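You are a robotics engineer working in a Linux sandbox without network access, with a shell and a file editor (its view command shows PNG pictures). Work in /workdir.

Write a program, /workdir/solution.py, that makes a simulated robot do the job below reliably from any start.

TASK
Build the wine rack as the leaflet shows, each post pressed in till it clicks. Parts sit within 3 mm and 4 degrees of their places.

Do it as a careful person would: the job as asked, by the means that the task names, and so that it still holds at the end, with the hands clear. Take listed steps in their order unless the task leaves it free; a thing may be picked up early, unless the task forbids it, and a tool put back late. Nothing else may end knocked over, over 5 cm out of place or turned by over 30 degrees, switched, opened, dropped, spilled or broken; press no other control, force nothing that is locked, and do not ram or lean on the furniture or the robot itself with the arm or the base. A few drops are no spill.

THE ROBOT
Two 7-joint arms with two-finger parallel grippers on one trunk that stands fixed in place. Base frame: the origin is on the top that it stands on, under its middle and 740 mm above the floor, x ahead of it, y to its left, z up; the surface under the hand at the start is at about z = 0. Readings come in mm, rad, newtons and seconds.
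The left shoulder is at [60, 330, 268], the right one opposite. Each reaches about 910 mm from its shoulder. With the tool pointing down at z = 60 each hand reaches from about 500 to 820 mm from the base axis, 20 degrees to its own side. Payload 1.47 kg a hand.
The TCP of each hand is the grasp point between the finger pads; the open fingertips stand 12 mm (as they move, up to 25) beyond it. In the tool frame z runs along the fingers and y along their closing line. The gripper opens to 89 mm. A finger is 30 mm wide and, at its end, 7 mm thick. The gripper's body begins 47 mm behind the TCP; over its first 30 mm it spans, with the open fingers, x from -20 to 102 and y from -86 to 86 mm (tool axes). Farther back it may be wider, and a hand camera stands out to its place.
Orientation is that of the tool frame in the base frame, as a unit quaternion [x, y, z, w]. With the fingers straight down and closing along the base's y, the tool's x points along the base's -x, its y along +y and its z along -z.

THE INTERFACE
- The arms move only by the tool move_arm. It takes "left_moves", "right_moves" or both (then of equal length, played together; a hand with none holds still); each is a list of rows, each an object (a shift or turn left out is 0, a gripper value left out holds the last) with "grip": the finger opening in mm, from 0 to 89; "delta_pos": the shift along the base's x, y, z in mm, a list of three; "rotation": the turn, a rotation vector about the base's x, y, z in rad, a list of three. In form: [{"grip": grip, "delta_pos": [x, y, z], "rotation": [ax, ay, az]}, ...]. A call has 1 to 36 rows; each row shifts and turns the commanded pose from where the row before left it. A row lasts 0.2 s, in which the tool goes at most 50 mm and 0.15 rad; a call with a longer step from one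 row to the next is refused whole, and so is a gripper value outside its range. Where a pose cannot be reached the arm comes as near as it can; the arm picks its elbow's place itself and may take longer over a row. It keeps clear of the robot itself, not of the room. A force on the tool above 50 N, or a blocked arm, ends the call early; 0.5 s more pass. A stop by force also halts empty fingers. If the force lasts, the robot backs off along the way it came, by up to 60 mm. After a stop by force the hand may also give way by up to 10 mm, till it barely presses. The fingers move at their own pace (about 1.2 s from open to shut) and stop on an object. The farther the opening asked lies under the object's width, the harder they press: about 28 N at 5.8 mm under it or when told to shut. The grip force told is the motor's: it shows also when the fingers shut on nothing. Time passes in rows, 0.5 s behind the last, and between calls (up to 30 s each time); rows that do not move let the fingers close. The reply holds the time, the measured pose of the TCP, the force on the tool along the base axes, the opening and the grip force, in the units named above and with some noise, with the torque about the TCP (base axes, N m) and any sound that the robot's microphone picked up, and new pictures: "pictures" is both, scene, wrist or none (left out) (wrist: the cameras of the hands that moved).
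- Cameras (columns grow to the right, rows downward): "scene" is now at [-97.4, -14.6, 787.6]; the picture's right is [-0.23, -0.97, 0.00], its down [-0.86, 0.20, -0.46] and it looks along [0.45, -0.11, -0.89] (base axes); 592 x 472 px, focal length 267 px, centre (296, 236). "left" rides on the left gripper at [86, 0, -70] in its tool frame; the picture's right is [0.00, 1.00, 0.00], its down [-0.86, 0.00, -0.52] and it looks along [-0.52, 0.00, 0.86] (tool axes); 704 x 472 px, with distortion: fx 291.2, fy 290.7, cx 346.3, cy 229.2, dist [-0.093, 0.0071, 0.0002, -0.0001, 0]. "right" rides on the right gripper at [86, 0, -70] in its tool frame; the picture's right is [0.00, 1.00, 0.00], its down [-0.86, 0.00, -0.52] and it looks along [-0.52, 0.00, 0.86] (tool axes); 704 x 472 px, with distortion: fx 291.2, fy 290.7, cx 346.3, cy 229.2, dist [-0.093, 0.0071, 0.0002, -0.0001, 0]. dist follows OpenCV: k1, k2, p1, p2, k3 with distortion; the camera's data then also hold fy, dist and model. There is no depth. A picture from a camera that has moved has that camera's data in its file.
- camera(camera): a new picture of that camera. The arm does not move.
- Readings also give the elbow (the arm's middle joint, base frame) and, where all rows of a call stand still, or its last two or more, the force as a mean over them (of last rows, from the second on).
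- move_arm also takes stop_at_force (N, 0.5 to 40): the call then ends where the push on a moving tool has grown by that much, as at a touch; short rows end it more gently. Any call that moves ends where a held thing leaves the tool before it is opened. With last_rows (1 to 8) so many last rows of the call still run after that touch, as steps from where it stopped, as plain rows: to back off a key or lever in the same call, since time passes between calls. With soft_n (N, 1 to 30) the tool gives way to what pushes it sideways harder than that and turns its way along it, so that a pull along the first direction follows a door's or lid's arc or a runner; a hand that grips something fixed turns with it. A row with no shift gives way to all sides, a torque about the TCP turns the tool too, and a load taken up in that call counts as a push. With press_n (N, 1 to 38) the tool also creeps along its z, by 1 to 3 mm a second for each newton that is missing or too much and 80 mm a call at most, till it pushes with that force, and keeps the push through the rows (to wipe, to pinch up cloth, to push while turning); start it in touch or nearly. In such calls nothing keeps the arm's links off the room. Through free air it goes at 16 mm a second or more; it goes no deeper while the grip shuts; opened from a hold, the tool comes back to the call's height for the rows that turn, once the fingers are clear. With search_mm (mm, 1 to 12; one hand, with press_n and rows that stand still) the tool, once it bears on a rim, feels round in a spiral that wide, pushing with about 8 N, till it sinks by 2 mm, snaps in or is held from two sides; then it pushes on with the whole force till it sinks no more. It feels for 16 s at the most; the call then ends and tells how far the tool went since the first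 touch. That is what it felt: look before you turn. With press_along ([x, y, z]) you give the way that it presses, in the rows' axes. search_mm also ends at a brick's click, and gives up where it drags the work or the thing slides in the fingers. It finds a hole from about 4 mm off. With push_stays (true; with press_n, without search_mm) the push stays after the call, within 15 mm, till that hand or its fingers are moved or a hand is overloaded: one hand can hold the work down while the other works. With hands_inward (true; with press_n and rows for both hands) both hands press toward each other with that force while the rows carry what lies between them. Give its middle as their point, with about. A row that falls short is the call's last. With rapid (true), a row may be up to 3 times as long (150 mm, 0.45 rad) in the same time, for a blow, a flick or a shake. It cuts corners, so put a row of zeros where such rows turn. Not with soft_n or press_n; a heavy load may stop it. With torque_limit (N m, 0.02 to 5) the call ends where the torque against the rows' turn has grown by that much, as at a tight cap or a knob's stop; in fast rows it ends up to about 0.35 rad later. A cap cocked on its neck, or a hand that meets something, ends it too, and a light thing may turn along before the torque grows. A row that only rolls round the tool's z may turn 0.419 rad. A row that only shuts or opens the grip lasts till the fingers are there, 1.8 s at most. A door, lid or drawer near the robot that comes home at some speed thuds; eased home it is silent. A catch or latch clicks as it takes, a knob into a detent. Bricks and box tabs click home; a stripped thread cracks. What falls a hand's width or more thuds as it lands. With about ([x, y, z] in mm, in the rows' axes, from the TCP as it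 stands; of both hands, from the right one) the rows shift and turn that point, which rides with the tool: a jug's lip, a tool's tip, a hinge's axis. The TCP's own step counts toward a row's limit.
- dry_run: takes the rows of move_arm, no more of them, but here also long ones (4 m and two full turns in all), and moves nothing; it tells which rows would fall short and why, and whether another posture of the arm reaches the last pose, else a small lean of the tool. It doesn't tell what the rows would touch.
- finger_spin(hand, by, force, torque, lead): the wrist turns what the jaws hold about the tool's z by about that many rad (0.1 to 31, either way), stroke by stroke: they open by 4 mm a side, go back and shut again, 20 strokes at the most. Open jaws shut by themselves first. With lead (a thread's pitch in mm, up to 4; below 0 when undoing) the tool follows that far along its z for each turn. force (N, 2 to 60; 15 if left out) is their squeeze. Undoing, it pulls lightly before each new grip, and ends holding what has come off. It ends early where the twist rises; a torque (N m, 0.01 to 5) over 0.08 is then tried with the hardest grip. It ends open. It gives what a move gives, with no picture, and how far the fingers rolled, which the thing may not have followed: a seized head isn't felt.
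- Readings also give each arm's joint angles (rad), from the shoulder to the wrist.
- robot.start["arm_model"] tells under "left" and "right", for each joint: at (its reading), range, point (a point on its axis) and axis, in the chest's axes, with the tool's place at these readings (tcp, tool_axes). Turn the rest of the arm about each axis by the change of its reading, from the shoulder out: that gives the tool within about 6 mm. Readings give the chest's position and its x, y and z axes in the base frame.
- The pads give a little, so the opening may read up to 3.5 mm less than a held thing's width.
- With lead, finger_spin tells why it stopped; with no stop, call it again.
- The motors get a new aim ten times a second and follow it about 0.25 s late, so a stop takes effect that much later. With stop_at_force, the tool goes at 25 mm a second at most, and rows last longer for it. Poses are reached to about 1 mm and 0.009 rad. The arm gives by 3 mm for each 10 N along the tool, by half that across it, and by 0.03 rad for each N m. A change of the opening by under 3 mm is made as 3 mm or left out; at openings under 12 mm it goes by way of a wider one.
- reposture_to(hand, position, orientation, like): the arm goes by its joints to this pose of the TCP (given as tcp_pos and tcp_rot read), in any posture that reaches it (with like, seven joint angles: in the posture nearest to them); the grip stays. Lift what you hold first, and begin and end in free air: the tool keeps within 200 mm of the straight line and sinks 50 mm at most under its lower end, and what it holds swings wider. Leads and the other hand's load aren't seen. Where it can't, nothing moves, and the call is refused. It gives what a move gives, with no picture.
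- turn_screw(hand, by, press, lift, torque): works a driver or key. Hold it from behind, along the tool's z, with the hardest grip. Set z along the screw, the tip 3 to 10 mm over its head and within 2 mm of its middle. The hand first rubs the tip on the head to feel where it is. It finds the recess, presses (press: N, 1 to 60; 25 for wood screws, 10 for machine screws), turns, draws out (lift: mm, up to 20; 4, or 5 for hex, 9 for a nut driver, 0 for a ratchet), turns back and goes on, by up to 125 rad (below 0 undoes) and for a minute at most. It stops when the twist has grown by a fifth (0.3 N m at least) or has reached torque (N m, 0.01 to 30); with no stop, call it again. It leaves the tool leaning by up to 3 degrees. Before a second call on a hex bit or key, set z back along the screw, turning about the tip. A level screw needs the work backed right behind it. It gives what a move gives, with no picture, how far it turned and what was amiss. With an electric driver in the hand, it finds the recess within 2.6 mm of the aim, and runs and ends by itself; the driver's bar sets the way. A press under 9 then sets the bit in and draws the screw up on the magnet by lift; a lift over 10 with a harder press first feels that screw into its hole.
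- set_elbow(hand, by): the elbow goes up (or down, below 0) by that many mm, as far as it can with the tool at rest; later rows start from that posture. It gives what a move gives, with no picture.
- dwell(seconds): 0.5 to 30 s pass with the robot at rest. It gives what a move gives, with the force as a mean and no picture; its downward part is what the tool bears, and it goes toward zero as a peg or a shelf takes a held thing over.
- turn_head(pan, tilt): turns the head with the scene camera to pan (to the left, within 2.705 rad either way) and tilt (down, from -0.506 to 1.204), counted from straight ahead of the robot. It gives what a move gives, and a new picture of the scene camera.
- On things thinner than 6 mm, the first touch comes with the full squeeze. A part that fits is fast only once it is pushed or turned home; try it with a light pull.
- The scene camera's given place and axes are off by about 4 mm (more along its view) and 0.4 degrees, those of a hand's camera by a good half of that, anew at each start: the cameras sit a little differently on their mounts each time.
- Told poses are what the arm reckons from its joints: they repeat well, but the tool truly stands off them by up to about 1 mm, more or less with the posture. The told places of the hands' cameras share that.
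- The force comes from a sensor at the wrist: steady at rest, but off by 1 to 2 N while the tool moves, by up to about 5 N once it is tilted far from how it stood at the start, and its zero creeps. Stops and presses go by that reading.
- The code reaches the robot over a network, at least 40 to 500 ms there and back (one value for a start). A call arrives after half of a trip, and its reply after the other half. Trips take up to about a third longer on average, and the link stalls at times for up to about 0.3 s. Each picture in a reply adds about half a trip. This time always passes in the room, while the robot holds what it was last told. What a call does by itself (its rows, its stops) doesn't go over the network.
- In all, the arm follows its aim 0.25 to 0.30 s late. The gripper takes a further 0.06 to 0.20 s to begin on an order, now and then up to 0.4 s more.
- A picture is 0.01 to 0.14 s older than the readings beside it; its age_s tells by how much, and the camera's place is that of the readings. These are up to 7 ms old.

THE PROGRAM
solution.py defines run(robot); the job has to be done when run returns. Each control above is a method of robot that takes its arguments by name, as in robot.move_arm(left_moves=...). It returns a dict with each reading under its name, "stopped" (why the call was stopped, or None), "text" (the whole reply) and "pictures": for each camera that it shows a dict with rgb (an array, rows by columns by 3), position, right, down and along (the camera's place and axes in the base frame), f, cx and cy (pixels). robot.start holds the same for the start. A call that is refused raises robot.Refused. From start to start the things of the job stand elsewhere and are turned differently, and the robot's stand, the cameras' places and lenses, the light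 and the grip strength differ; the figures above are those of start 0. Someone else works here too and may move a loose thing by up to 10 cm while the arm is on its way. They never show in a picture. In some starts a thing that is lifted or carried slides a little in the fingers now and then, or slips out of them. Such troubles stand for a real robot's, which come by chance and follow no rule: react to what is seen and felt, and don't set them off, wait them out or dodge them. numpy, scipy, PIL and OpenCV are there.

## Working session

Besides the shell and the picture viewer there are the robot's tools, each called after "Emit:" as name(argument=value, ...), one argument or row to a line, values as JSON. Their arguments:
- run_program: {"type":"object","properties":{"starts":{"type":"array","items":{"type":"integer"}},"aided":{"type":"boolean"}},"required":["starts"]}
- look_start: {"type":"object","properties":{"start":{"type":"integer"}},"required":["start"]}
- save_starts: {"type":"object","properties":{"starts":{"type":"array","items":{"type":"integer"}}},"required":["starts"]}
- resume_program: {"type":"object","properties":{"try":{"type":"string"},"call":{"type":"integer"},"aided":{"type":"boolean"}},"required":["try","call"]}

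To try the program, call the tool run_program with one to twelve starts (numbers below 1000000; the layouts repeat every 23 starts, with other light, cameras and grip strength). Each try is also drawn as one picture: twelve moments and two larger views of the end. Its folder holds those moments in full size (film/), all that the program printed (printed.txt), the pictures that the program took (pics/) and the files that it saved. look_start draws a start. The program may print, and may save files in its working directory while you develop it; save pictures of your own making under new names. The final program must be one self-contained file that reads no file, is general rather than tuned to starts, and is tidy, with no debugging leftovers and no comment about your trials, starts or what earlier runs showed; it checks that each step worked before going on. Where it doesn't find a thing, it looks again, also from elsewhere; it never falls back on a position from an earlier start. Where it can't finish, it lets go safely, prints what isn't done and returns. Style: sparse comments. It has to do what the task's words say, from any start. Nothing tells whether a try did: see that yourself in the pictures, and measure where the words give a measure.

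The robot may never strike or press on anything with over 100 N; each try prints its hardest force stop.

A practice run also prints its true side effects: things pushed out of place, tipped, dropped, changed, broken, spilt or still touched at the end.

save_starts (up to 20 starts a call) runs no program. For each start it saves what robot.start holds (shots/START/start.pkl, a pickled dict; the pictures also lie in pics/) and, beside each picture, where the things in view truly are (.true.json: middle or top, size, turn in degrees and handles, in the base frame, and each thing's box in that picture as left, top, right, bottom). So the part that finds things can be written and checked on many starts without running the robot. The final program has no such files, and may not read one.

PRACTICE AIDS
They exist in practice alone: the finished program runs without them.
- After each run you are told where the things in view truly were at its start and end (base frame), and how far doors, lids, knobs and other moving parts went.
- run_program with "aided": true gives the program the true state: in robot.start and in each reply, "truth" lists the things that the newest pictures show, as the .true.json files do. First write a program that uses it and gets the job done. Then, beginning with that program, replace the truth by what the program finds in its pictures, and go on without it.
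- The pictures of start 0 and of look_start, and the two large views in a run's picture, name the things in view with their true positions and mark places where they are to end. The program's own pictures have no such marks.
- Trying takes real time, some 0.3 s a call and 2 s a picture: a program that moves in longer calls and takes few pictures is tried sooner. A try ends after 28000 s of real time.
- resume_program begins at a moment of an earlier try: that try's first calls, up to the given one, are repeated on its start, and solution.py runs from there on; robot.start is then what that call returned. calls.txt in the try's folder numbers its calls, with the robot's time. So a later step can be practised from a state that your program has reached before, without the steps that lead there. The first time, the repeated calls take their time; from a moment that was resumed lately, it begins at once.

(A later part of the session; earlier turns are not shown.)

```bash
cd /workdir && cat src/g_lookout.py src/h_plan.py
```

```text
from f_rig import *  # DEV


# ---------------------------------------------------------------- keeping track of the parts

STOCK = {"base": 1, "holder": 2, "neck rail": 3, "bottle rail": 3, "top bar": 2, "post": 8}
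STATIONS = [(330, 150, -90, 0.3), (240, 110, 180, 0.3), (470, 200, 180, 0.45),
            (430, 540, -150, 0.45), (300, 660, -90, 0.4), (130, 600, 180, 0.35)]
MORE_STATIONS = [(420, 60, 0, 0.3), (400, 340, 90, 0.3), (250, 560, 0, 0.3), (0, 620, -90, 0.3), (130, 130, -135, 0.2)]
LIKELY, CERTAIN = 0.5, 0.65


def camera_at(eye, yaw, lean):
    pose = tool_down(eye, yaw, lean)
    return shifted(pose, -pose[:3, :3] @ [86, 0, -70])


def learn_whites(views):
    for lens in {view.lens for view in views}:
        colours = np.concatenate([view.table_colours() for view in views if view.lens is lens])
        for tolerance in (0.15, 0.05, 0.02):
            tone = tones(colours, np.median(colours, 0))
            colours = colours[(np.abs(tone[:, 1:]) < tolerance).all(1)]
        lens.white = np.median(colours, 0)


def stocked_holder(pose, views):
    """A holder and its posts, the way round in which the views show them."""
    ways = [[Part("holder", way)] + [Part("post", way @ frame([x, 0, 42])) for x in HOLDER_SOCKETS]
            for way in (pose, pose @ frame([0, 56, 0]) @ turn(EZ, np.pi))]
    return max(ways, key=lambda parts: sum(tint(post.shape, post.pose, views, NO_SOLIDS) for post in parts[1:]))


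class Lookout(Rig):
    def __init__(self, robot):
        super().__init__(robot)
        self.rack, self.table = {}, ANYWHERE

    def loose(self):
        taken = [*self.rack.values(), *(arm.held for arm in self.arms)]
        return [part for part in self.parts if part not in taken and part.kind != "holder"]

    def on_rack(self, part):
        local = apply(inverse(self.rack[0].pose), part.position)
        return local[2] > 8 and (np.abs(local[:2]) < SHAPES["base"].half[:2]).all()

    def missing(self):
        return [kind for kind, count in STOCK.items() for _ in range(count - sum(p.kind == kind for p in self.parts))]

    def screens(self, *parts):
        """What may hide these parts from a camera."""
        return np.concatenate([NO_SOLIDS] + [grown(part.solids, -0.5) for part in self.parts if part not in parts])

    def tour(self, stations):
        views = []
        for arm in (arm for arm in self.arms if not arm.held):
            self.park(self.other(arm))
            self.grip(arm, 89)
            for x, y, yaw, lean in stations:
                for height in (400, 520):
                    if self.go_to(arm, [camera_at([x, arm.side * y, height], arm.side * math.radians(yaw), lean)]):
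                        views.append(self.look(arm))
                        break
        return views

    def views_round(self, spot):
        views = []
        for arm in sorted(self.arms, key=lambda arm: -arm.side * spot[1]):
            if arm.held or len(views) > 2:
                continue
            self.park(self.other(arm))
            self.grip(arm, 89)
            for bearing in np.arange(4) * np.pi / 2:
                poses = [camera_at([spot[0] - reach * math.cos(yaw), spot[1] - reach * math.sin(yaw), height], yaw, lean)
                         for yaw in bearing + np.array([-0.4, 0, 0.4])
                         for reach, height, lean in ((140, 340, -0.1), (120, 470, 0.1))]
                if self.go_to(arm, poses):
                    views.append(self.look(arm))
        return views

    def survey(self):
        for arm in self.arms:
            self.move(arm, tool_down([min(arm.pose[0, 3], 400), arm.pose[1, 3], 330], 0))
        self.take_stock(self.tour(STATIONS))
        self.search()

    def take_stock(self, views):
        learn_whites(views)
        ground = Cloud(views, [-150, -950, 0], [950, 950, 0])
        self.table = find_table(ground)
        leaflet = find_leaflet(ground, self.table, self.random)
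        cloud = Cloud(views, [*self.table[0], 10], [*self.table[1], 25], leaflet_solids(leaflet), self.table)
        self.parts, axes = [], {}
        for kind in self.missing()[:-STOCK["post"]]:
            axis = locate(kind, cloud, self.random)
            if axis is None:
                continue
            fit, _ = identify(kind, axis, views, self.screens())
            if kind == "holder":
                self.parts += stocked_holder(fit.pose, views)
            else:
                self.parts.append(Part(kind, fit.pose, fit.prior))
                axes[self.parts[-1]] = axis
        calibrate(self.parts, views, self.screens)
        for part in list(self.parts):
            if part in axes:
                fit, score = identify(part.kind, axes[part], views, self.screens(part))
            else:
                near = best_views(views, part.pose, self.screens(part))
                fit = Fit(part.shape, part.pose, near, self.screens(part))
                score = credit(part.shape, fit, near, self.screens(part))
            part.pose, part.prior = fit.pose, fit.prior
            part.score = score  # DEV
            if score < CERTAIN and part.kind != "holder":
                self.lose(part)
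        calibrate(self.parts, views, self.screens)
        self.rack = {0: part for part in self.parts if part.kind == "base"}
        beyond = span((self.table[1, 0], 1500), (-1500, 1500), (0, 330))
        self.scenery = np.concatenate([leaflet_solids(leaflet, views, self.screens()), [beyond]])

    def search(self):
        """Looks for what is missing: where it was last known to be, then all over the table."""
        if self.rack and self.rack_in_doubt:
            self.search_round(self.rack[0].position)
        while self.missing() and self.clues:
            self.search_round(self.clues.pop(0))
        self.clues = []
        if self.missing():
            self.review(self.tour(STATIONS + MORE_STATIONS), *self.table, 85)

    def search_round(self, spot):
        low, high = np.maximum(spot[:2] - 240, self.table[0]), np.minimum(spot[:2] + 240, self.table[1])
        self.review(self.views_round(spot), low, high, 80 + max([30] + [part.position[2] for part in self.rack.values()]))

    def review(self, views, low, high, top):
        """Checks the known parts between two corners, and takes in what else lies there."""
        if not views:
            return
        if self.rack:
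            self.rack_in_doubt = not (self.follow_rack(best_views(views, self.rack[0].pose, NO_SOLIDS)) or self.find_rack(views))
        for part in self.loose():
            if (part.position[:2] > low).all() and (part.position[:2] < high).all() and not self.confirm(part, views):
                self.lose(part)
        known = np.concatenate([self.solids(), self.scenery[:-1]])
        cloud = Cloud(views, [*low, 5], [*high, top], known, self.table)
        for kind in self.missing():
            for _ in range(4):
                axis = locate(kind, cloud, self.random, leaning=True)
                if axis is None:
                    break
                fit, score = identify(kind, axis, views, self.screens(), leaning=True)
                if score > LIKELY and sunk(SHAPES[kind], fit.pose, self.solids()) < 6:
                    self.take_in(kind, fit)
                    break

    def take_in(self, kind, fit):
        """Adds a part that has turned up, as the nearest lost one of its kind if there is one."""
        part = min((part for part in self.lost if part.kind == kind),
                   key=lambda part: gap_between(part.pose, fit.pose)[0], default=Part(kind, fit.pose))
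        part.pose, part.prior = fit.pose, fit.prior
        self.lost = [other for other in self.lost if other is not part]
        self.parts.append(part)
        if kind == "base":
            self.rack = {0: part}

    def confirm(self, part, views):
        """Refines a loose part's pose; False if the views ought to show it and don't."""
        screens = self.screens(part)
        views = best_views(views, part.pose, screens)
        fit = Fit(part.shape, part.pose, views, screens, part.prior)
        if fit.seen < 40:
            return True
        if fit.support < 0.75:
            fit = fit_sliding(part.shape, part.pose, views, screens, part.prior)
        score = credit(part.shape, fit, views, screens)
        report("    confirm", part.kind, show(fit.pose), fit.pose[:3, 3] - part.position, fit.support, score, fit.seen)  # DEV
        if score > LIKELY:
            shift, spin = step_between(part.pose, fit.pose)
            roll = part.pose[:3, 2] * (part.pose[:3, 2] @ spin) * (part.kind == "post")
            part.pose = twisted(part.pose, np.r_[shift, spin - roll])
        return score > LIKELY

    def follow_rack(self, views, start=None):
        """Moves what is built, as one piece, to where the views show it; False if they don't."""
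        origin, built = self.rack[0].pose, list(self.rack.values())
        shape = joined([part.shape for part in built], [inverse(origin) @ part.pose for part in built])
        fit = Fit(shape, origin if start is None else start, views, self.screens(*built), ON_TABLE, (4.0, 2.0, 1.0))
        if fit.support < CERTAIN:
            wider = Fit(shape, origin if start is None else start, views, self.screens(*built), ON_TABLE, (14.0, *WIDE_REACH))
            fit = max(fit, wider, key=lambda fit: fit.support)
        report("    rack", fit.pose[:3, 3] - origin[:3, 3], np.degrees(heading(inverse(origin) @ fit.pose)), fit.support, fit.seen)  # DEV
        if fit.seen < 40:
            return start is None
        if fit.support > LIKELY:
            for part in built + [part for part in self.loose() if self.on_rack(part)]:
                part.pose = fit.pose @ inverse(origin) @ part.pose
        return fit.support > LIKELY

    def find_rack(self, views):
        """Finds the rack again after it was shifted."""
        origin = self.rack[0].pose
        cloud = Cloud(views, [*(origin[:2, 3] - 280), 15], [*(origin[:2, 3] + 280), 15], NO_SOLIDS, self.table)
        axis = locate("base", cloud, self.random)
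        if axis is None:
            return False
        way = resting_poses("base", axis)[0]
        way = way if way[:3, 0] @ origin[:3, 0] > 0 else way @ turn(EZ, np.pi)
        return any(self.follow_rack(views, way @ frame([x, y, 0])) for x in (0, -18, 18) for y in (0, -18, 18))
from g_lookout import *  # DEV


# ---------------------------------------------------------------- choosing parts, hands and grasps

HOVER = 110.0
DOWNWARD = turn(EY, np.pi)
Grasp = collections.namedtuple("Grasp", "pose width cost")
Hold = collections.namedtuple("Hold", "arm grasp tool opening posture cost")


@functools.cache
def symmetries(kind):
    count = 12 if kind == "post" else 2
    return np.array([turn(EZ, 2 * np.pi * k / count) for k in range(count)])


@functools.cache
def grasps(kind):
    """Tool poses in the part's frame, but for its symmetries, the handiest first."""
    found = []
    if kind == "post":
        for (height, extra), pitch in itertools.product(((20, 0), (8, 1), (-20, 2)), range(-180, 180, 15)):
            for back in (0, 19) if 25 < abs(pitch) < 155 else (0,):
                pose = frame(height * EZ) @ turn(EY, math.radians(pitch)) @ DOWNWARD @ frame(-back * EZ)
                found.append(Grasp(pose, WIDTH, extra + abs(pitch) / 9 + (pitch > 0) / 4 + back / 40))
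    else:
        height, middle = (18.0, 7) if kind == "top bar" else (RAIL_HEIGHT, 0)
        alongs = (0, 25, -25, 45, -45) if kind == "top bar" else (0, 25, -25, 55, -55, 90, -90)
        for along, roll, pitch in itertools.product(alongs, range(4), (0, 15, -15, 30, -30, 45, -45, 60, -60)):
            width, depth = (height, WIDTH) if roll % 2 else (WIDTH, height)
            for short in (-3, 6, 11) if kind == "top bar" else (6, 13):
                angle = math.radians(pitch)
                centre = depth / 2 - short - 25 * math.cos(angle) - 15 * abs(math.sin(angle))
                pose = (frame([along, 0, middle]) @ turn(EX, roll * np.pi / 2) @ frame(-centre * EZ)
                        @ turn(EY, angle) @ DOWNWARD)
                found.append(Grasp(pose, width, (along / 40) ** 2 + abs(pitch) / 15 + short / 8 + (depth - short < 10) + 0.5))
    own = SHAPES[kind].solids
    return sorted((grasp for grasp in found if clearance(placed(grasp.pose, gripper_solids(grasp.width + 3))[None], own)[0] > 0.5),
                  key=lambda grasp: grasp.cost)


def way_out(tool):
    """Upward as far as that goes without a finger crossing the part."""
    return unit(EZ - tool[..., :3, 1] * tool[..., 2, 1, None])


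def closing_hand(width, opening):
    return np.concatenate([gripper_solids(opening), gripper_solids(width)[:6]])


def elbow_room(tools, hand, obstacles):
    """The least gap round the hand on its way down to each of these poses."""
    room, out = np.full(len(tools), 10.0), way_out(tools)
    for height in (0, 25, 55, HOVER):
        open_ = room > 0
        moved = tools[open_]
        moved[:, :3, 3] += height * out[open_]
        room[open_] = np.minimum(room[open_], clearance(placed(moved, hand), obstacles, 10))
    return room


class Planner(Lookout):
    def __init__(self, robot):
        super().__init__(robot)
        self.grudges = collections.Counter()

    def hold(self, arm, kind, pose, grasp, without=(), tilt=0.65):
        """The cheapest way for this hand to be at this grasp of a part in this pose, if there is one."""
        tools = pose @ symmetries(kind) @ grasp.pose
        tools = tools[(tools[:, 2, 2] < 0.1) & (np.abs(tools[:, 2, 1]) < tilt)]
        if not len(tools):
            return None
        obstacles = self.obstacles(arm, without, parked=True)
        costs, openings = np.full(len(tools), np.inf), np.zeros(len(tools))
        for spare in (22, 13, 7):
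            todo = costs > (22 - spare) / 10
            room = elbow_room(tools[todo], closing_hand(grasp.width, grasp.width + spare), obstacles)
            cost = np.full(len(tools), np.inf)
            cost[todo] = np.where(room > 2.5, (10 - room) / 6 + (22 - spare) / 10, np.inf)
            openings[cost < costs], costs = grasp.width + spare, np.minimum(cost, costs)
        holds = []
        for tool, opening, cost in zip(tools, openings, costs):
            if np.isfinite(cost):
                path = [shifted(tool, height * way_out(tool)) for height in np.linspace(HOVER, 0, 4)]
                posture, effort = arm.stance(path, gripper_solids(opening), obstacles)
                if posture is not None:
                    holds.append(Hold(arm, grasp, tool, opening, posture, cost + effort))
        return min(holds, key=lambda hold: hold.cost, default=None)

    def seat_hold(self, arm, kind, seat, grasp, without=()):
        return self.hold(arm, kind, seat, grasp, without, tilt=0.12)

    def preference(self, part, arm):
        """Parts that hem in a rail come first."""
        rails = [rail.solids for rail in self.loose() if rail.kind in RAILS and rail is not part]
        hems = 70 - clearance(part.solids[None], np.concatenate([NO_SOLIDS, *rails]), 70)[0]
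        return self.grudges[part, arm] - hems / 15 + 1.5 * (not self.other(arm).is_parked())

    def turn_of(self, part):
        """What lies on the rack is taken first; of each kind of rail the outermost is kept for the top."""
        middle = np.mean([other.first_seen[1] for other in self.parts])
        peers = [other for other in self.parts if other.kind == part.kind]
        outermost = max(peers, key=lambda other: (other.catches is False, abs(other.first_seen[1] - middle)))
        return self.grudges[part] // 3 + (part.kind in RAILS and part is outermost) - 3 * self.on_rack(part)

    def plan_fetch(self, parts, seat):
        """One of these parts and a hold on it from which it can be seated, directly or by way of the other hand."""
        for _, group in itertools.groupby(sorted(parts, key=self.turn_of), self.turn_of):
            group = list(group)
            liking = {(part, arm): self.preference(part, arm) for part in group for arm in self.arms}
            choice = self.plan_direct(group[0].kind, seat, group, liking) or self.plan_relay(group[0].kind, seat, group, liking)
            if choice:
                return choice
        return None

    def plan_direct(self, kind, seat, parts, liking):
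        best, least = None, np.inf
        for grasp, arm in itertools.product(grasps(kind), self.arms):
            takers = [part for part in parts if grasp.cost + liking[part, arm] + 3 < least]
            put = takers and self.seat_hold(arm, kind, seat, grasp, parts)
            for part in takers if put else ():
                cost = grasp.cost + liking[part, arm] + put.cost + self.grudges[part, arm, id(grasp)]
                take = cost + 1.5 < least and self.hold(arm, kind, part.pose, grasp, [part])
                if take and cost + take.cost < least:
                    best, least = (part, take), cost + take.cost
        return best

    def plan_relay(self, kind, seat, parts, liking):
        takes = []
        for grasp in grasps(kind):
            off_middle = abs(grasp.pose[:3, 3] @ (EZ if kind == "post" else EX))
            for part, arm in liking if off_middle > 15 and len(takes) < 12 else ():
                take = self.hold(arm, kind, part.pose, grasp, [part])
                if take:
                    takes.append((take.cost + grasp.cost / 2 + liking[part, arm] + self.grudges[part, arm, id(grasp)], part, take))
        for _, part, take in sorted(takes, key=lambda option: option[0]):
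            if self.plan_meeting(take.arm, part, take.grasp, seat):
                return part, take
        return None

    def plan_meeting(self, giver, part, given, seat):
        """Holds in mid-air for both hands, the taker's being one from which the part can be seated."""
        taker, kind, tries = self.other(giver), part.kind, 0
        giving = np.concatenate([placed(given.pose @ frame(-back * EZ), closing_hand(given.width, given.width + 22))
                                 for back in (0, 30)])
        for grasp in grasps(kind):
            poses = symmetries(kind) @ grasp.pose
            hand = closing_hand(grasp.width, grasp.width + 22)
            room = np.min([clearance(placed(poses @ frame(-back * EZ), hand), giving, 12) for back in (0, 30, 70)], 0)
            if room.max() < 6 or not self.seat_hold(taker, kind, seat, grasp, [part]):
                continue
            for pose in poses[room >= 6][np.argsort(-room[room >= 6])[:3]]:
                meeting = self.meeting_place(giver, part, given, Grasp(pose, grasp.width, grasp.cost))
                if meeting:
                    return meeting
            tries += 1
            if tries > 5:
                break
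        return None

    def meeting_place(self, giver, part, given, taken):
        arms, both = (giver, self.other(giver)), (given, taken)
        turns = Rotation.random(600, random_state=self.random).as_matrix()
        fit = sum((turns @ grasp.pose[:3, 2]) @ [0.2, -arm.side, -0.5] for arm, grasp in zip(arms, both))
        spots = lattice([280, 380, 470], np.arange(-280, 281, 70), [200, 290, 400])
        near_rack = np.maximum(330 - np.linalg.norm((spots - self.rack[0].position)[:, :2], axis=1), 0)
        spot_costs = near_rack / 60 + spots[:, 2] / 150 + np.abs(spots[:, 1]) / 250
        options = sorted((spot_cost - 2 * fit[k], tuple(spot), k) for spot, spot_cost in zip(spots, spot_costs)
                         for k in np.argsort(-fit)[:10])
        obstacles = [np.concatenate([self.obstacles(arm, [part], parked=True), slab_below(FLOOR + 30)]) for arm in arms]
        meetings = []
        for cost, spot, k in options[:300]:
            pose, holds = frame(spot, turns[k]), []
            for arm, grasp, around in zip(arms, both, obstacles):
                path = pose @ grasp.pose @ np.array([frame(-back * EZ) for back in (70, 35, 0)])
                hand = gripper_solids(grasp.width + 22)
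                if clearance(np.concatenate([placed(path, hand), placed(np.array([pose] * 3), part.shape.solids)], 1), around).min() < 25:
                    break
                posture, effort = arm.stance(path, hand, around)
                if posture is None:
                    break
                holds.append(Hold(arm, grasp, path[-1], grasp.width + 22, posture, effort))
            if len(holds) == 2 and clearance(giver.solids(holds[0].posture)[None, :12], arms[1].solids(holds[1].posture))[0] >= 30:
                meetings.append((cost + holds[0].cost + holds[1].cost, holds))
            if len(meetings) == 8:
                break
        return min(meetings, key=lambda meeting: meeting[0])[1] if meetings else None
```

```bash
cd /workdir && cat src/i_build.py src/z_dev.py
```

```text
from h_plan import *  # DEV


# ---------------------------------------------------------------- building

FEET = {"post": [[0, 0, -POST_BODY / 2]], "top bar": [[-PEG_Y, 0, -2], [PEG_Y, 0, -2]],
        **{kind: [[-PEG_X, 0, -RAIL_HEIGHT / 2], [PEG_X, 0, -RAIL_HEIGHT / 2]] for kind in RAILS}}
HELD_FAST, HELD_LOOSELY = ([0.7, 0.4, 0.15], [0.002, 0.002, 0.003]), ([0.8, 0.4, 5], [0.006, 0.12, 0.006])
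ASTRAY = ([5, 0.4, 5], [0.006, 0.12, 0.006])
TOP_TIER = 13
SETTLED = stiffness([1, 1, 0.05], [5e-4, 5e-4, 0.01])


def leaflet_steps():
    """Each part's kind and its pose on the base, in the order of building."""
    steps = []
    for tier in range(3):
        floor = 4 + tier * TIER
        steps += [(kind, frame([0, s * PEG_Y, floor + RAIL_HEIGHT / 2])) for s, kind in zip(SIGNS, RAILS)]
        if tier < 2:
            steps += [("post", frame([e * PEG_X, s * PEG_Y, floor + RAIL_HEIGHT + POST_BODY / 2])) for e in SIGNS for s in SIGNS]
    return steps + [("top bar", frame([e * PEG_X, 0, floor + RAIL_HEIGHT + 2]) @ turn(EZ, np.pi / 2)) for e in SIGNS]


def seated(kind, pose, seat):
    """Whether a part in this pose stands upright with its feet in their seats."""
    feet, seats = apply(pose, FEET[kind]), apply(seat, FEET[kind])
    off = min(feet - seats, feet[::-1] - seats, key=np.linalg.norm)
    return np.linalg.norm(off[:, :2], axis=1).max() < 4 and off[:, 2].max() < 5 and pose[2, 2] > math.cos(0.07)


class Builder(Planner):
    def __init__(self, robot):
        super().__init__(robot)
        self.steps, self.silent_posts = [("base", np.eye(4))] + leaflet_steps(), 0

    def bearers(self, number):
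        """For each foot of a step's part: where it belongs on the base, and the step that put in what bears it."""
        kind, place = self.steps[number]
        return [(foot, next(k for k in reversed(range(number)) if
                            (np.abs(apply(inverse(self.steps[k][1]), foot))[:2] < SHAPES[self.steps[k][0]].half[:2]).all()))
                for foot in apply(place, FEET[kind])]

    def seat(self, number):
        """Where a step's part comes to rest, given how the parts under it stand."""
        base, (kind, place) = self.rack[0].pose, self.steps[number]
        feet = np.array([apply(base, foot) for foot, _ in self.bearers(number)])
        found = np.array([apply(self.rack[k].pose @ inverse(self.steps[k][1]), foot) for foot, k in self.bearers(number)])
        angle = angle_about(EZ, feet[-1] - feet[0], found[-1] - found[0]) if len(feet) > 1 else 0.0
        share = 0.5 if kind in RAILS else 1.0  # a rail has play, so it is drawn toward its proper place
        return twisted(base @ place, share * np.r_[(found - feet).mean(0)[:2], 0, angle * EZ])

    def pick(self, part, hold):
        arm = hold.arm
        self.park(self.other(arm))
        self.grip(arm, hold.opening)
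        self.travel(arm, hold.posture)
        grasp, out, start = inverse(part.pose) @ hold.tool, way_out(hold.tool), part.pose
        above = max(highest(part.solids).max() + 10 - lowest(placed(hold.tool, gripper_solids(hold.opening))).min(), 20)
        for height in (HOVER, above):
            self.reach(arm, shifted(part.pose @ grasp, height * out), within=4)
            self.check_surroundings(part, self.look(arm))
            if np.linalg.norm(part.position - start[:3, 3]) > 25:
                raise Setback(f"the {part.kind} has moved")
        tool = part.pose @ grasp
        if elbow_room(tool[None], closing_hand(hold.grasp.width, hold.opening), self.obstacles(arm, [part]))[0] < 1:
            raise Setback(f"there is no room for the fingers at the {part.kind}")
        if gap_between(arm.aim, shifted(tool, above * out))[0] > 1.5:
            self.reach(arm, shifted(tool, above * out))
        if self.move(arm, tool, 10, stop_at_force=6):
            self.lose(part)
            raise Setback(f"the fingers met something at the {part.kind}")
        if gap_between(arm.pose, tool)[0] > 1.5:
            self.reach(arm, tool)
        self.close_on(arm, part, hold, tool)
        self.move(arm, shifted(tool, 20 * out), 8)
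        self.move(arm, shifted(tool, HOVER * out), 25)
        self.see_in_hand(arm, self.look(arm))

    def close_on(self, arm, part, hold, tool):
        self.grip(arm, 0)
        if not -4 < arm.opening - hold.grasp.width < 3:
            self.grip(arm, hold.opening)
            if not self.other(arm).held:
                self.lose(part)
            raise Setback(f"the fingers missed the {part.kind}")
        shift, spin = step_between(np.eye(4), inverse(tool) @ arm.pose)
        arm.take(part, hold.grasp._replace(pose=hold.grasp.pose @ frame(shift * [1, 0, 1]) @ turn(EY, spin[1])))

    def check_surroundings(self, part, view):
        for other in self.loose():
            close = clearance(other.solids[None], placed(view.tool, span((-40, 40), (-50, 50), (0, 140))[None]), 60)[0] < 60
            if (other is part or close) and not self.confirm(other, [view]):
                self.lose(other)
                raise Setback(f"a {other.kind} is not where it was")

    def see_in_hand(self, arm, view):
        """Finds how the held part sits in the fingers, in case it has slid."""
        part, screens, axes = arm.held, self.screens(arm.held), view.tool[:3, :3]

        def fitted(start, freedom, reach):
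            return Fit(part.shape, view.tool @ start @ inverse(arm.grasp.pose), [view], screens, stiffness(*freedom, axes), reach)

        fast = fitted(np.eye(4), HELD_FAST, (2.0, 1.2, 0.8))
        fits = [fitted(np.eye(4), HELD_LOOSELY, (5.0, 3.0, 1.5, 0.8))]
        if max(fast.support, fits[0].support) < 0.7:
            fits += [fitted(frame([x, 0, z]) @ turn(EY, angle), ASTRAY, (6.0, 3.0, 1.5, 0.8))
                     for x in (0, -10, 10) for z in (-9, 0, 9) for angle in (0, -0.12, 0.12, -0.3, 0.3)]
        slid = max(fits, key=lambda fit: fit.support)
        report("    in hand", show(inverse(view.tool) @ fast.pose @ arm.grasp.pose), fast.support, show(inverse(view.tool) @ slid.pose @ arm.grasp.pose), slid.support, slid.seen)  # DEV
        if slid.support > max(fast.support + 0.08, 0.4):
            report("    SLID")  # DEV
            arm.take(part, arm.grasp._replace(pose=inverse(slid.pose) @ view.tool))
        else:
            arm.take(part, arm.grasp, inverse(view.tool) @ fast.pose)

    def hand_over(self, giver, seat):
        part, taker = giver.held, self.other(giver)
        meeting = self.plan_meeting(giver, part, giver.grasp, seat)
        if not meeting:
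            raise Setback(f"the {part.kind} can't be passed to the other hand")
        give, take = meeting
        self.travel(giver, give.posture)
        self.reach(giver, give.tool, within=4)
        self.see_in_hand(giver, self.look(giver))
        self.grip(taker, take.opening)
        self.travel(taker, take.posture)
        tool = part.pose @ take.grasp.pose
        self.reach(taker, tool @ frame(-50 * EZ), within=2)
        if self.move(taker, tool, 10, stop_at_force=6):
            raise Setback("the hands met")
        self.close_on(taker, part, take, tool)
        giver.held = None
        self.grip(giver, give.opening)
        self.move(giver, giver.aim @ frame(-70 * EZ), 20)
        self.park(giver)
        self.see_in_hand(taker, self.look(taker))

    def take_aim(self, arm, number):
        """Looks at the held part and at what is to bear it."""
        view = self.look(arm)
        self.see_in_hand(arm, view)
        if not self.follow_rack([view]):
            self.rack_in_doubt = True
            raise Setback("the rack is not where it was")
        for k in {k for _, k in self.bearers(number)} - {0}:
            bearer = self.rack[k]
            fit = Fit(bearer.shape, bearer.pose, [view], self.screens(bearer), SETTLED, (2.0, 1.0))
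            report("    bearer", k, fit.pose[:3, 3] - bearer.position, fit.support, fit.seen)  # DEV
            if fit.seen > 25 and fit.support > LIKELY:
                bearer.pose = fit.pose

    def put_in(self, hold, number):
        """Lowers the held part into its seat and lets go."""
        arm, part = hold.arm, hold.arm.held
        twist = inverse(self.seat(number)) @ hold.tool @ inverse(arm.grasp.pose)

        def tool(height):
            return shifted(self.seat(number) @ twist @ inverse(arm.in_hand), height * EZ)

        def height():
            return arm.pose[2, 3] - tool(0)[2, 3]

        def note(word):  # DEV
            report("    " + word, show(inverse(tool(0)) @ arm.pose), arm.force, self.sounds, self.text[:1] if "since" in str(self.text) else "")  # DEV

        self.travel(arm, hold.posture)
        for above in (60, PEG_LENGTH + 9):
            self.reach(arm, tool(above), within=4)
            self.take_aim(arm, number)
        self.reach(arm, tool(PEG_LENGTH + 3))
        self.move(arm, tool(-14), 3, stop_at_force=12)
        note("down")  # DEV
        if 3.5 < height() < PEG_LENGTH + 3:
            self.rows(arm, [{}] * 3, press_n=14, search_mm=3, press_along=[0, 0, -1])
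            note("search")  # DEV
        if not -10 < height() < 6:
            arm.shun(hold.posture)
            raise Setback(f"the {part.kind} didn't go in")
        if part.kind not in RAILS:
            self.bear_down(arm, (20, 26))
            note("pressed")  # DEV
        part.pose = self.seat(number)
        self.let_go(arm, hold.opening)

    def bear_down(self, arm, forces):
        """Pushes straight down from a touch, with each of these forces in turn till something clicks."""
        touch, asked = arm.pose, 0.0
        for force in forces:
            if not self.clicked():
                asked += force - (arm.force[2] if asked else 0)
                self.move(arm, twisted(touch, arm.give(-asked * EZ)), 2)
                report("      bear", force, asked, np.concatenate(step_between(touch, arm.pose)), arm.force, self.sounds)  # DEV
        if asked:
            self.move(arm, arm.pose, 10)

    def let_go(self, arm, opening):
        arm.held = None
        self.grip(arm, opening)
        self.move(arm, shifted(arm.pose, 90 * way_out(arm.pose)), 30)

    def set_down(self, arm):
        """Puts what the hand holds on a free spot of the table."""
        part, (low, high) = arm.held, self.table[:, 1]
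        axes = [frame(spot, rot) for spot in lattice(np.arange(220, 520, 45), np.arange(low + 140, high - 140, 45), [0])
                for rot in attitudes(8, (0, 90) if part.kind == "post" else (0,))]
        poses = np.array([pose for axis in axes for pose in resting_poses(part.kind, axis)])
        poses = poses[(poses @ arm.grasp.pose)[:, 2, 2] < -0.4]
        room = clearance(placed(poses, part.shape.solids), np.concatenate([self.solids(), self.scenery]), 60)
        merit = room - np.linalg.norm(poses[:, :3, 3] - part.position, axis=1) / 30
        holds = (self.hold(arm, part.kind, pose, arm.grasp) for pose in poses[np.argsort(-merit)[:min(60, (room > 8).sum())]])
        hold = next(filter(None, holds), None)
        if not hold:
            raise Setback(f"there is no place to put the {part.kind} down")
        self.travel(arm, hold.posture)
        self.reach(arm, shifted(hold.tool, 15 * EZ), within=3)
        self.move(arm, shifted(hold.tool, -20 * EZ), 3, stop_at_force=4)
        part.prior = LOOSE
        self.let_go(arm, hold.opening)

    def press_on(self, part, foot, forces):
        """Presses with shut fingertips on the top of the part, over one of its feet."""
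        spot = frame([foot[0], foot[1], part.shape.half[2]])
        for pitch in (0, 0.25, -0.25):
            grasp = Grasp(turn(EY, pitch) @ DOWNWARD @ frame(-fingertip(0) * EZ), 0, 0)
            holds = [self.hold(arm, "post", part.pose @ spot, grasp, [part]) for arm in self.arms]
            hold = min(filter(None, holds), key=lambda hold: hold.cost + 5 * hold.arm.is_parked(), default=None)
            if hold:
                break
        else:
            raise Setback(f"the top of the {part.kind} is out of reach")
        arm = hold.arm
        self.park(self.other(arm))
        self.travel(arm, hold.posture)
        self.grip(arm, 0)
        self.reach(arm, shifted(hold.tool, 18 * EZ))
        touched = self.move(arm, shifted(hold.tool, -10 * EZ), 3, stop_at_force=4)
        report("    thumb", show(inverse(hold.tool) @ arm.pose), arm.force, self.sounds)  # DEV
        if touched:
            self.bear_down(arm, forces)
        self.move(arm, shifted(hold.tool, 70 * EZ), 30)
        self.grip(arm, 44)
        if not touched:
            self.lose(part)
            raise Setback(f"the {part.kind} is not where it was put")

    def sits(self, part, number):
        """Looks whether the part is in its seat, from more sides if one look leaves a doubt."""
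        views = [self.look(min(self.arms, key=Arm.is_parked))]
        for last in (False, True):
            self.follow_rack(views)
            seat, screens = self.seat(number), self.screens(part)
            snug = Fit(part.shape, seat, views, screens, SETTLED, (2.0, 1.0))
            free = Fit(part.shape, seat, views, screens, stiffness(4, 0.05))
            report("    sits", show(inverse(self.rack[0].pose @ self.steps[number][1]) @ free.pose), free.support, snug.support, free.seen)  # DEV
            if snug.support > max(free.support - 0.05, CERTAIN) or free.support > CERTAIN and seated(part.kind, free.pose, seat):
                part.pose = snug.pose
                return True
            views += [] if last else self.views_round(seat[:3, 3])
        return False

    def fetch(self, kind, parts, seat):
        choice = self.plan_fetch(parts, seat)
        if not choice:
            raise Setback(f"no {kind} can be reached")
        part, hold = choice
        report("  pick", hold.arm.name, show(part.pose), "grasp", show(hold.grasp.pose @ DOWNWARD), hold.opening, hold.cost)  # DEV
        self.grudges.update({part: 1, (part, hold.arm): 0.5, (part, hold.arm, id(hold.grasp)): 1.5})
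        self.sounds = []
        self.pick(part, hold)
        return hold.arm

    def bring(self, parts, number):
        """Gets one of these parts into the step's seat, going on with the one in hand if there is one."""
        kind = self.steps[number][0]
        arm = self.busy_arm() or self.fetch(kind, parts, self.seat(number))
        part, hold = arm.held, self.seat_hold(arm, kind, self.seat(number), arm.grasp)
        if not hold:
            self.hand_over(arm, self.seat(number))
            arm = self.other(arm)
            hold = self.seat_hold(arm, kind, self.seat(number), arm.grasp)
        if not hold:
            raise Setback(f"the {kind} can't be seated as it is held")
        self.park(self.other(arm))
        self.put_in(hold, number)
        if not (kind == "post" and self.clicked() or self.sits(part, number)):
            self.lose(part)
            raise Setback(f"the {kind} doesn't sit")
        return part

    def clicked(self):
        return "snap" in self.sounds

    def add(self, number):
        kind = self.steps[number][0]
        parts = [part for part in self.loose() if part.kind == kind and self.suits(part, number)]
        there = [part for part in parts if seated(kind, part.pose, self.seat(number))]
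        part = there[0] if there else self.bring(parts, number)
        if kind == "top bar":
            for foot in FEET[kind]:
                self.press_on(part, foot, (20,))
        if kind != "post" or self.fasten(part, number):
            self.rack[number] = part

    def fasten(self, post, number):
        """Presses a post till it clicks; False if its rail proves to be the one without catches."""
        rail = self.rack[self.bearers(number)[0][1]]
        for _ in range(2):
            if not self.clicked():
                self.press_on(post, FEET["post"][0], (26, 34, 39, 43))
        if self.clicked():
            rail.catches = True
        elif rail.catches or any(other.kind == rail.kind and other.catches is False for other in self.parts):
            self.silent_posts += 1
        else:
            report("PLAIN", rail.kind)  # DEV
            rail.catches = False
        return rail.catches is not False

    def suits(self, part, number):
        return part.catches is not False or number >= TOP_TIER

    def next_step(self):
        """The first step still to do, passing over the posts of a rail that has to come off again."""
        return next(number for number in range(1, len(self.steps)) if number not in self.rack
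                    and all(k in self.rack and self.suits(self.rack[k], k) for _, k in self.bearers(number)))

    def advance(self):
        """Takes the next step. A rail in which no post clicks is rid of its post, put aside and kept for the top."""
        self.search()
        if not self.rack:
            raise Setback("the base is not to be seen")
        for number, part in list(self.rack.items()):
            load = np.concatenate([NO_SOLIDS] + [other.solids for other in self.loose()])
            if not self.suits(part, number) and not self.busy_arm() and clearance(part.solids[None], load)[0] > 3:
                del self.rack[number]
        number = self.next_step()
        report("STEP", number, self.steps[number][0], "call", CALLS[0])  # DEV
        spares = [part for part in self.loose() if self.on_rack(part) and not self.suits(part, number)]
        arm = self.busy_arm()
        if arm and not self.suits(arm.held, number):
            self.set_down(arm)
        elif spares and not arm:
            self.set_down(self.fetch(spares[0].kind, spares[:1], spares[0].pose))
        else:
            self.add(number)

    def withdraw(self):
        for arm in self.arms:
            if arm.pose[2, 3] < 340:
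                self.move(arm, shifted(arm.pose, min(80, 380 - arm.pose[2, 3]) * way_out(arm.pose)), 25)

    def persist(self, action, attempts=8):
        """Tries an action till it works; a part that keeps failing is put down to be taken afresh."""
        for attempt in range(attempts):
            try:
                if attempt:
                    self.withdraw()
                if attempt in (3, 6) and self.busy_arm():
                    self.set_down(self.busy_arm())
                action()
                return None
            except (Setback, self.robot.Refused) as setback:
                report("SETBACK", setback)  # DEV
                trouble = setback
        return trouble

    def clear_away(self):
        for arm in self.arms:
            if arm.held:
                self.set_down(arm)
        for arm in sorted(self.arms, key=Arm.is_parked):
            self.park(arm)

    def build(self):
        trouble = self.persist(self.survey, attempts=3)
        while not trouble and len(self.rack) < len(self.steps):
            trouble = self.persist(self.advance)
        if trouble:
            left = collections.Counter(kind for number, (kind, _) in enumerate(self.steps) if number and number not in self.rack)
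            print(f"Not done, as {trouble}. Still to be put in:", ", ".join(f"{n} x {kind}" for kind, n in left.items()))
            self.withdraw()
        if self.persist(self.clear_away, attempts=3):
            print("Not done: the hands could not be taken back to their rest.")
        elif self.silent_posts:
            print(f"Not done: {self.silent_posts} of the posts stand in their holes but did not click.")
        elif not trouble:
            print("The wine rack is built.")


def run(robot):
    Builder(robot).build()
import pickle, time  # DEV
np.set_printoptions(precision=2, suppress=True, linewidth=200)  # DEV
SHOTS, CALLS, T0, TRACE = [], [0], time.time(), open("trace.txt", "w")  # DEV


def trace(control, arguments, reply):  # DEV
    CALLS[0] += 1  # DEV
    h = arguments.get("hand") or ("left" if "left_moves" in arguments else "right")  # DEV
    rows = arguments.get(h + "_moves", [])  # DEV
    opts = {k: v for k, v in arguments.items() if k not in ("hand", "position", "orientation", "like", "left_moves", "right_moves")}  # DEV
    extra = [l for l in reply["text"].split("\n") if not l.startswith(("left_", "right_", "chest", "head", "clock", "left joints", "right joints"))]  # DEV
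    what = "rep dq %.2f" % np.abs(np.array(arguments["like"]) - reply[h + "_joint angles"]).max() if "like" in arguments else "%d rows %s %s" % (len(rows), np.round(np.sum([r.get("delta_pos", [0, 0, 0]) for r in rows], 0), 1), rows[0].get("grip", "") if rows else "")  # DEV
    TRACE.write("   #%d t=%.0f/%.0f %s %s %s -> %s F%s w%.1f %s" % (CALLS[0], reply["clock"], time.time() - T0, h, what, opts or "", reply[h + "_tcp_pos"], reply[h + "_force"], reply[h + "_gripper_width"], extra or "") + "\n"); TRACE.flush()  # DEV


def keep_picture(rig, arm, picture, view):  # DEV
    CALLS[0] += 1  # DEV
    meta = {k: v for k, v in picture.items() if k != "rgb"}  # DEV
    view.number = CALLS[0]  # DEV
    SHOTS.append(dict(n=CALLS[0], hand=arm.name, meta=meta, pose=arm.pose, opening=arm.opening, blockers=view.blockers, error=arm.lens.error, parts=[(p.kind, p.pose, p is arm.held) for p in rig.parts]))  # DEV
    pickle.dump(SHOTS, open("shots.pkl", "wb"))  # DEV


def show(T):  # DEV
    return np.r_[T[:3, 3], np.degrees(Rotation.from_matrix(T[:3, :3]).as_euler("ZYX"))]  # DEV


def report(*words):  # DEV
    TRACE.write(" ".join(str(round(w, 2) if isinstance(w, float) else w) for w in words) + "\n"); TRACE.flush()  # DEV
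```

```bash
cd /workdir && ls runs/021_start77 && sed -n 360,378p runs/021_start77/calls.txt | cut -c1-600; grep -n -E "#3(6[0-9]|7[0-5]) " runs/021_start77/trace.txt | cut -c1-300; cat runs/021_start77/printed.txt | tail
```

```text
calls.txt
film
film.png
pics
printed.txt
shots.pkl
solution.py
trace.txt
360 503.7 s move_arm
361 506.3 s move_arm
362 507.6 s move_arm
363 509.1 s move_arm
364 509.2 s camera
365 511.1 s move_arm
366 512.3 s reposture_to
367 515.1 s reposture_to
368 516.0 s move_arm
369 516.1 s camera
370 517.7 s move_arm
371 517.8 s camera
372 519.4 s move_arm
373 521.1 s move_arm
374 522.4 s move_arm
375 523.9 s move_arm
376 524.0 s camera
377 526.3 s reposture_to
378 527.6 s move_arm
548:   #360 t=504/657 left 1 rows [-0.4 -0.4 -5.9]   -> [283.9, 116.2, 274.4] F[0.4, 0.2, -0.9] w22.0 
549:   #361 t=506/664 left 11 rows [  0.   0. -31.]  {'stop_at_force': 12} -> [283.8, 115.6, 257.8] F[-0.2, 0.4, 0.3] w22.0 ["stopped in row 10 (left hand): the force on the tool changed by as much as was asked; the commanded pose now lies on the row's line, as far along as the tool got"]
551:   #362 t=508/666 left 1 rows [0 0 0] 44.0  -> [283.6, 116.6, 257.9] F[0.3, 0.2, -0.2] w44.4 
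552:   #363 t=509/667 left 4 rows [-0.2  1.2 90.1]   -> [283.5, 117.8, 347.5] F[0.1, 0.1, -0.4] w44.4 
557:   #365 t=511/670 left 1 rows [0 0 0] 44.0  -> [284.4, 117.8, 348.1] F[0.2, 0.3, -0.2] w44.4 
558:   #366 t=512/671 left rep dq 0.01  -> [283.8, 118.1, 427.5] F[0.4, 0.1, -0.5] w44.1 
559:   #367 t=515/673 left rep dq 0.02  -> [342.5, 593.3, 157.0] F[0.4, 0.1, -0.1] w44.4 ['the left upper arm leant on something, up to 11 N']
560:   #368 t=516/674 left 1 rows [ 0.2 -0.2  0.2]   -> [342.6, 593.1, 157.0] F[0.5, -0.1, 0.0] w44.4 ['the left upper arm leant on something, up to 7 N']
562:   #370 t=518/678 left 4 rows [  0.5   1.6 -88.8]   -> [343.7, 593.8, 68.8] F[0.5, 0.3, -0.1] w44.1 ['the left upper arm leant on something, up to 9 N']
564:   #372 t=519/681 left 3 rows [ -0.3   0.7 -20.8]  {'stop_at_force': 6} -> [343.2, 594.5, 48.3] F[0.3, 0.0, 0.0] w44.4 ['the left upper arm leant on something, up to 4 N']
565:   #373 t=521/684 left 1 rows [0 0 0] 0.0  -> [343.5, 594.5, 48.4] F[0.3, 0.0, 0.0] w22.0 
566:   #374 t=522/686 left 3 rows [-0.  -0.3 19.9]   -> [343.3, 594.1, 68.3] F[0.3, -0.1, -1.0] w22.0 
567:   #375 t=524/689 left 4 rows [-0.  -1.6 89.9]   -> [342.8, 591.9, 158.1] F[0.3, 0.0, -0.7] w22.0 
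The wine rack is built.
```

```bash
cd /workdir && sed -n 552,570p runs/021_start77/trace.txt | cut -c1-260; ls runs/021_start77/pics | sed -n 1,200p | tr '\n' ' '; grep -l "leant" runs/*/trace.txt; grep -h "leant" runs/*/trace.txt | cut -c1-200; cat tmp/dv.py; cat tmp/vs.py
```

```text
   #363 t=509/667 left 4 rows [-0.2  1.2 90.1]   -> [283.5, 117.8, 347.5] F[0.1, 0.1, -0.4] w44.4 
    rack [0.52 0.51 0.01] 0.01 0.81 827.0
    sits [ 1.44  0.19  0.17 -0.03 -0.06  0.02] 0.84 0.83 172.5
STEP 15 top bar call 364
  pick left [343.01 595.33  18.58  -0.09   0.06   1.08] grasp [ 0.  0. 29.  0. -0.  0.] 44.0 1.83
   #365 t=511/670 left 1 rows [0 0 0] 44.0  -> [284.4, 117.8, 348.1] F[0.2, 0.3, -0.2] w44.4 
   #366 t=512/671 left rep dq 0.01  -> [283.8, 118.1, 427.5] F[0.4, 0.1, -0.5] w44.1 
   #367 t=515/673 left rep dq 0.02  -> [342.5, 593.3, 157.0] F[0.4, 0.1, -0.1] w44.4 ['the left upper arm leant on something, up to 11 N']
   #368 t=516/674 left 1 rows [ 0.2 -0.2  0.2]   -> [342.6, 593.1, 157.0] F[0.5, -0.1, 0.0] w44.4 ['the left upper arm leant on something, up to 7 N']
    confirm top bar [343.39 595.35  18.96  -0.08   0.06   1.07] [0.39 0.02 0.39] 0.98 0.98 83.0
   #370 t=518/678 left 4 rows [  0.5   1.6 -88.8]   -> [343.7, 593.8, 68.8] F[0.5, 0.3, -0.1] w44.1 ['the left upper arm leant on something, up to 9 N']
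    confirm top bar [343.42 595.48  18.85  -0.1   -0.52   1.04] [ 0.03  0.13 -0.11] 0.96 0.96 88.0
   #372 t=519/681 left 3 rows [ -0.3   0.7 -20.8]  {'stop_at_force': 6} -> [343.2, 594.5, 48.3] F[0.3, 0.0, 0.0] w44.4 ['the left upper arm leant on something, up to 4 N']
   #373 t=521/684 left 1 rows [0 0 0] 0.0  -> [343.5, 594.5, 48.4] F[0.3, 0.0, 0.0] w22.0 
   #374 t=522/686 left 3 rows [-0.  -0.3 19.9]   -> [343.3, 594.1, 68.3] F[0.3, -0.1, -1.0] w22.0 
   #375 t=524/689 left 4 rows [-0.  -1.6 89.9]   -> [342.8, 591.9, 158.1] F[0.3, 0.0, -0.7] w22.0 
    in hand [ 0.35  0.18 -0.06 -0.02  0.02  0.  ] 0.92 [ 0.29  0.19 -0.91 -0.03  0.44  0.03] 0.95 64.0
   #377 t=526/694 left rep dq 0.02  -> [399.9, 169.4, 404.1] F[0.3, 0.1, -0.5] w22.0 
   #378 t=528/695 left 3 rows [ -0.4  -0.1 -50.3]   -> [399.0, 169.9, 353.5] F[0.3, 0.1, -0.4] w22.0 
000_left.json 000_left.png 000_right.json 000_right.png 000_scene.json 000_scene.png 011_left.json 011_left.png 013_left.json 013_left.png 015_left.json 015_left.png 020_left.json 020_left.png 023_left.json 023_left.png 025_left.json 025_left.png 033_right.json 033_right.png 036_right.json 036_right.png 038_right.json 038_right.png 043_right.json 043_right.png 045_right.json 045_right.png 048_right.json 048_right.png 055_left.json 055_left.png 057_left.json 057_left.png 063_left.json 063_left.png 067_left.json 067_left.png 069_left.json 069_left.png 076_left.json 076_left.png 080_left.json 080_left.png 082_left.json 082_left.png 084_left.json 084_left.png 087_left.json 087_left.png 091_left.json 091_left.png 094_left.json 094_left.png 099_left.json 099_left.png 103_left.json 103_left.png 105_left.json 105_left.png 111_left.json 111_left.png 115_left.json 115_left.png 117_left.json 117_left.png 123_left.json 123_left.png 126_left.json 126_left.png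 128_left.json 128_left.png 137_left.json 137_left.png 140_left.json 140_left.png 145_left.json 145_left.png 150_left.json 150_left.png 152_left.json 152_left.png 162_left.json 162_left.png 164_left.json 164_left.png 170_left.json 170_left.png 173_left.json 173_left.png 175_left.json 175_left.png 187_left.json 187_left.png 189_left.json 189_left.png 195_left.json 195_left.png 198_left.json 198_left.png 200_left.json 200_left.png 209_left.json 209_left.png 211_left.json 211_left.png 217_left.json 217_left.png 220_left.json 220_left.png 222_left.json 222_left.png 228_left.json 228_left.png 236_left.json 236_left.png 238_left.json 238_left.png 243_left.json 243_left.png 248_left.json 248_left.png 250_left.json 250_left.png 257_left.json 257_left.png 261_left.json 261_left.png 263_left.json 263_left.png 268_left.json 268_left.png 271_left.json 271_left.png 274_left.json 274_left.png 282_left.json 282_left.png 284_left.json 284_left.png 290_left.json 290_left.png 293_left.json 293_left.png 295_left.json 295_left.png 303_left.json 303_left.png 316_left.json 316_left.png 318_left.json 318_left.png 324_left.json 324_left.png 327_left.json 327_left.png 329_left.json 329_left.png 340_left.json 340_left.png 342_left.json 342_left.png 347_left.json 347_left.png 350_left.json 350_left.png 352_left.json 352_left.png 362_left.json 362_left.png 364_left.json 364_left.png 369_left.json 369_left.png 372_left.json 372_left.png 374_left.json 374_left.png 381_left.json 381_left.png 386_left.json 386_left.png 388_left.json 388_left.png 393_left.json 393_left.png 396_left.json 396_left.png 398_left.json 398_left.png 404_left.json 404_left.png 409_left.json 409_left.png 411_left.json 411_left.png 416_left.json 416_left.png 419_left.json 419_left.png runs/016_start1/trace.txt
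runs/016_start7/trace.txt
runs/021_start77/trace.txt
   #337 t=475/522 right 11 rows [ -0.1   0.1 -31.2]  {'stop_at_force': 12} -> [172.2, 186.6, 236.9] F[-0.4, -0.8, -0.9] w22.0 ['the right forearm leant on something, up to 56 N', 'hardest press of bas
   #338 t=488/538 right 3 rows [0 0 0]  {'press_n': 14, 'search_mm': 3, 'press_along': [0, 0, -1]} -> [171.5, 186.9, 157.1] F[-0.7, -0.6, -0.2] w22.0 ['the right forearm leant on something, up to 15 N
   #526 t=891/1007 right 12 rows [  0.    0.1 -34.8]  {'stop_at_force': 4} -> [233.8, -315.3, 57.9] F[0.1, 0.2, -0.1] w22.0 ['the right forearm leant on something, up to 73 N', 'hardest press of base,
   #367 t=515/673 left rep dq 0.02  -> [342.5, 593.3, 157.0] F[0.4, 0.1, -0.1] w44.4 ['the left upper arm leant on something, up to 11 N']
   #368 t=516/674 left 1 rows [ 0.2 -0.2  0.2]   -> [342.6, 593.1, 157.0] F[0.5, -0.1, 0.0] w44.4 ['the left upper arm leant on something, up to 7 N']
   #370 t=518/678 left 4 rows [  0.5   1.6 -88.8]   -> [343.7, 593.8, 68.8] F[0.5, 0.3, -0.1] w44.1 ['the left upper arm leant on something, up to 9 N']
   #372 t=519/681 left 3 rows [ -0.3   0.7 -20.8]  {'stop_at_force': 6} -> [343.2, 594.5, 48.3] F[0.3, 0.0, 0.0] w44.4 ['the left upper arm leant on something, up to 4 N']
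import sys; sys.path.insert(0,'/workdir/src')
from c_search import *
import c_search
import pickle,json,time
from PIL import Image
np.set_printoptions(precision=2,suppress=True,linewidth=160)
def tcp(r,h): return frame(r[h+'_tcp_pos'],Rotation.from_quat(r[h+'_tcp_rot']).as_matrix())
def truth(s):
    th={}
    for c in ['scene','left','right']:
        for t in json.load(open(f'/workdir/shots/{s%23}/pics/000_{c}.true.json'))['things']: th[(t['name'],tuple(t['centre']))]=t
    parts=[]
    for t in th.values():
        k={'wine rack base':'base','rack post':'post'}.get(t['name'],t['name']); yaw=np.radians(t['yaw'])
        R=rotvec(EZ*yaw)
        if k=='top bar': R=R@rotvec(EZ*np.pi/2)@rotvec(EX*np.radians(t['tilt']))
        p=Part(k,frame(t['centre'],R)); p.tilt=t['tilt']
        if k!='post': parts.append(p)
    ps=np.array([t['centre'] for t in th.values() if t['name']=='rack post']); x0=ps[:,0].min()
    for y,yaw in ((ps[:,1].max(),0),(ps[:,1].min(),np.pi)):
        parts.append(Part('holder',frame([x0+97.5,y,9],rotvec(EZ*yaw))))
        for i in range(4): parts.append(Part('post',frame([x0+65*i,y,51])))
    return parts
def besides(parts):
    return lambda p: np.concatenate([NO_SOLIDS]+[grown(o.solids,-.5) for o in parts if o is not p])
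def draw(view,parts,k=2,rot=True,crop=None,others=None):
    im=cv2.resize(np.clip(view.image,0,255).astype(np.uint8),None,fx=k,fy=k,interpolation=cv2.INTER_CUBIC)
    for p in parts:
        m=Matches(view,p.shape,p.pose,besides(others or parts)(p),1.0)
        if not len(m.points): continue
        r=m.linearise(p.pose)[0]
        for u,e,w in zip(view.project(apply(p.pose,m.points)),r,m.weights):
            c=(0,255,0) if (abs(e)<.6 and w>.1) else (0,100,255) if (abs(e)<1.2 and w>.1) else (255,0,0)
            x,y=np.round((u+.5)*k-.5).astype(int); im[y:y+1+(k>2),x:x+1+(k>2)]=c
            if k<=2: cv2.circle(im,(int(x),int(y)),1,c,-1)
    if rot: im=im[::-1,::-1]
    if crop: im=im[crop[1]*k:crop[3]*k,crop[0]*k:crop[2]*k]
    return np.ascontiguousarray(im)
def save(ims,cols=2,path='/workdir/tmp/m.png'):
    w=max(i.shape[1] for i in ims);h=max(i.shape[0] for i in ims)
    M=np.zeros((h*((len(ims)+cols-1)//cols),w*min(cols,len(ims)),3),np.uint8)
    for k,i in enumerate(ims): M[(k//cols)*h:(k//cols)*h+i.shape[0],(k%cols)*w:(k%cols)*w+i.shape[1]]=i
    Image.fromarray(M).save(path)
def show(T): return np.r_[T[:3,3],np.degrees(Rotation.from_matrix(T[:3,:3]).as_euler('ZYX'))]
import glob,os
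def shots(run):
    d='/workdir/runs/'+run; S=pickle.load(open(d+'/shots.pkl','rb'))
    P=[p for p in sorted(glob.glob(d+'/pics/*.png'),key=lambda p:int(os.path.basename(p).split('_')[0])) if not os.path.basename(p).startswith('000') and 'scene' not in p]
    for s,p in zip(S,P): s['path']=p
    return S
def mkview(s,lenses):
    v=View(dict(s['meta'],rgb=np.array(Image.open(s['path']).convert('RGB'))),lenses.setdefault(s['hand'],Lens()),s['pose'],s['opening']); v.blockers=s['blockers']; v.hand=s['hand']; v.shot=s
    return v
def views(run):
    L={}; return [mkview(s,L) for s in shots(run)]
VERB=[True]
c_search.show=show; c_search.report=lambda *a:VERB[0] and print(*[round(x,2) if isinstance(x,float) else x for x in a])
from dv import *
def shotview(run,n):
    S=shots(run); s=min(S,key=lambda s:abs(s['n']-n)); v=mkview(s,{}); v.lens.error=s['error']; return v,s
if __name__=='__main__':
    run=sys.argv[1]; ims=[]; k=float(os.environ.get('K',1))
    for n in sys.argv[2:]:
        v,s=shotview(run,int(n)); P=[Part(k_,p) for k_,p,h in s['parts']]; print(s['n'],s['path'],show(s['pose']))
        im=draw(v,P,k=2,rot=False) if not os.environ.get('RAW') else cv2.resize(np.array(Image.open(s['path']).convert('RGB')),None,fx=2,fy=2,interpolation=cv2.INTER_CUBIC)
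        ims.append(cv2.resize(im,None,fx=k/2,fy=k/2,interpolation=cv2.INTER_AREA))
    save(ims,2 if k<=1.2 else 1)
```

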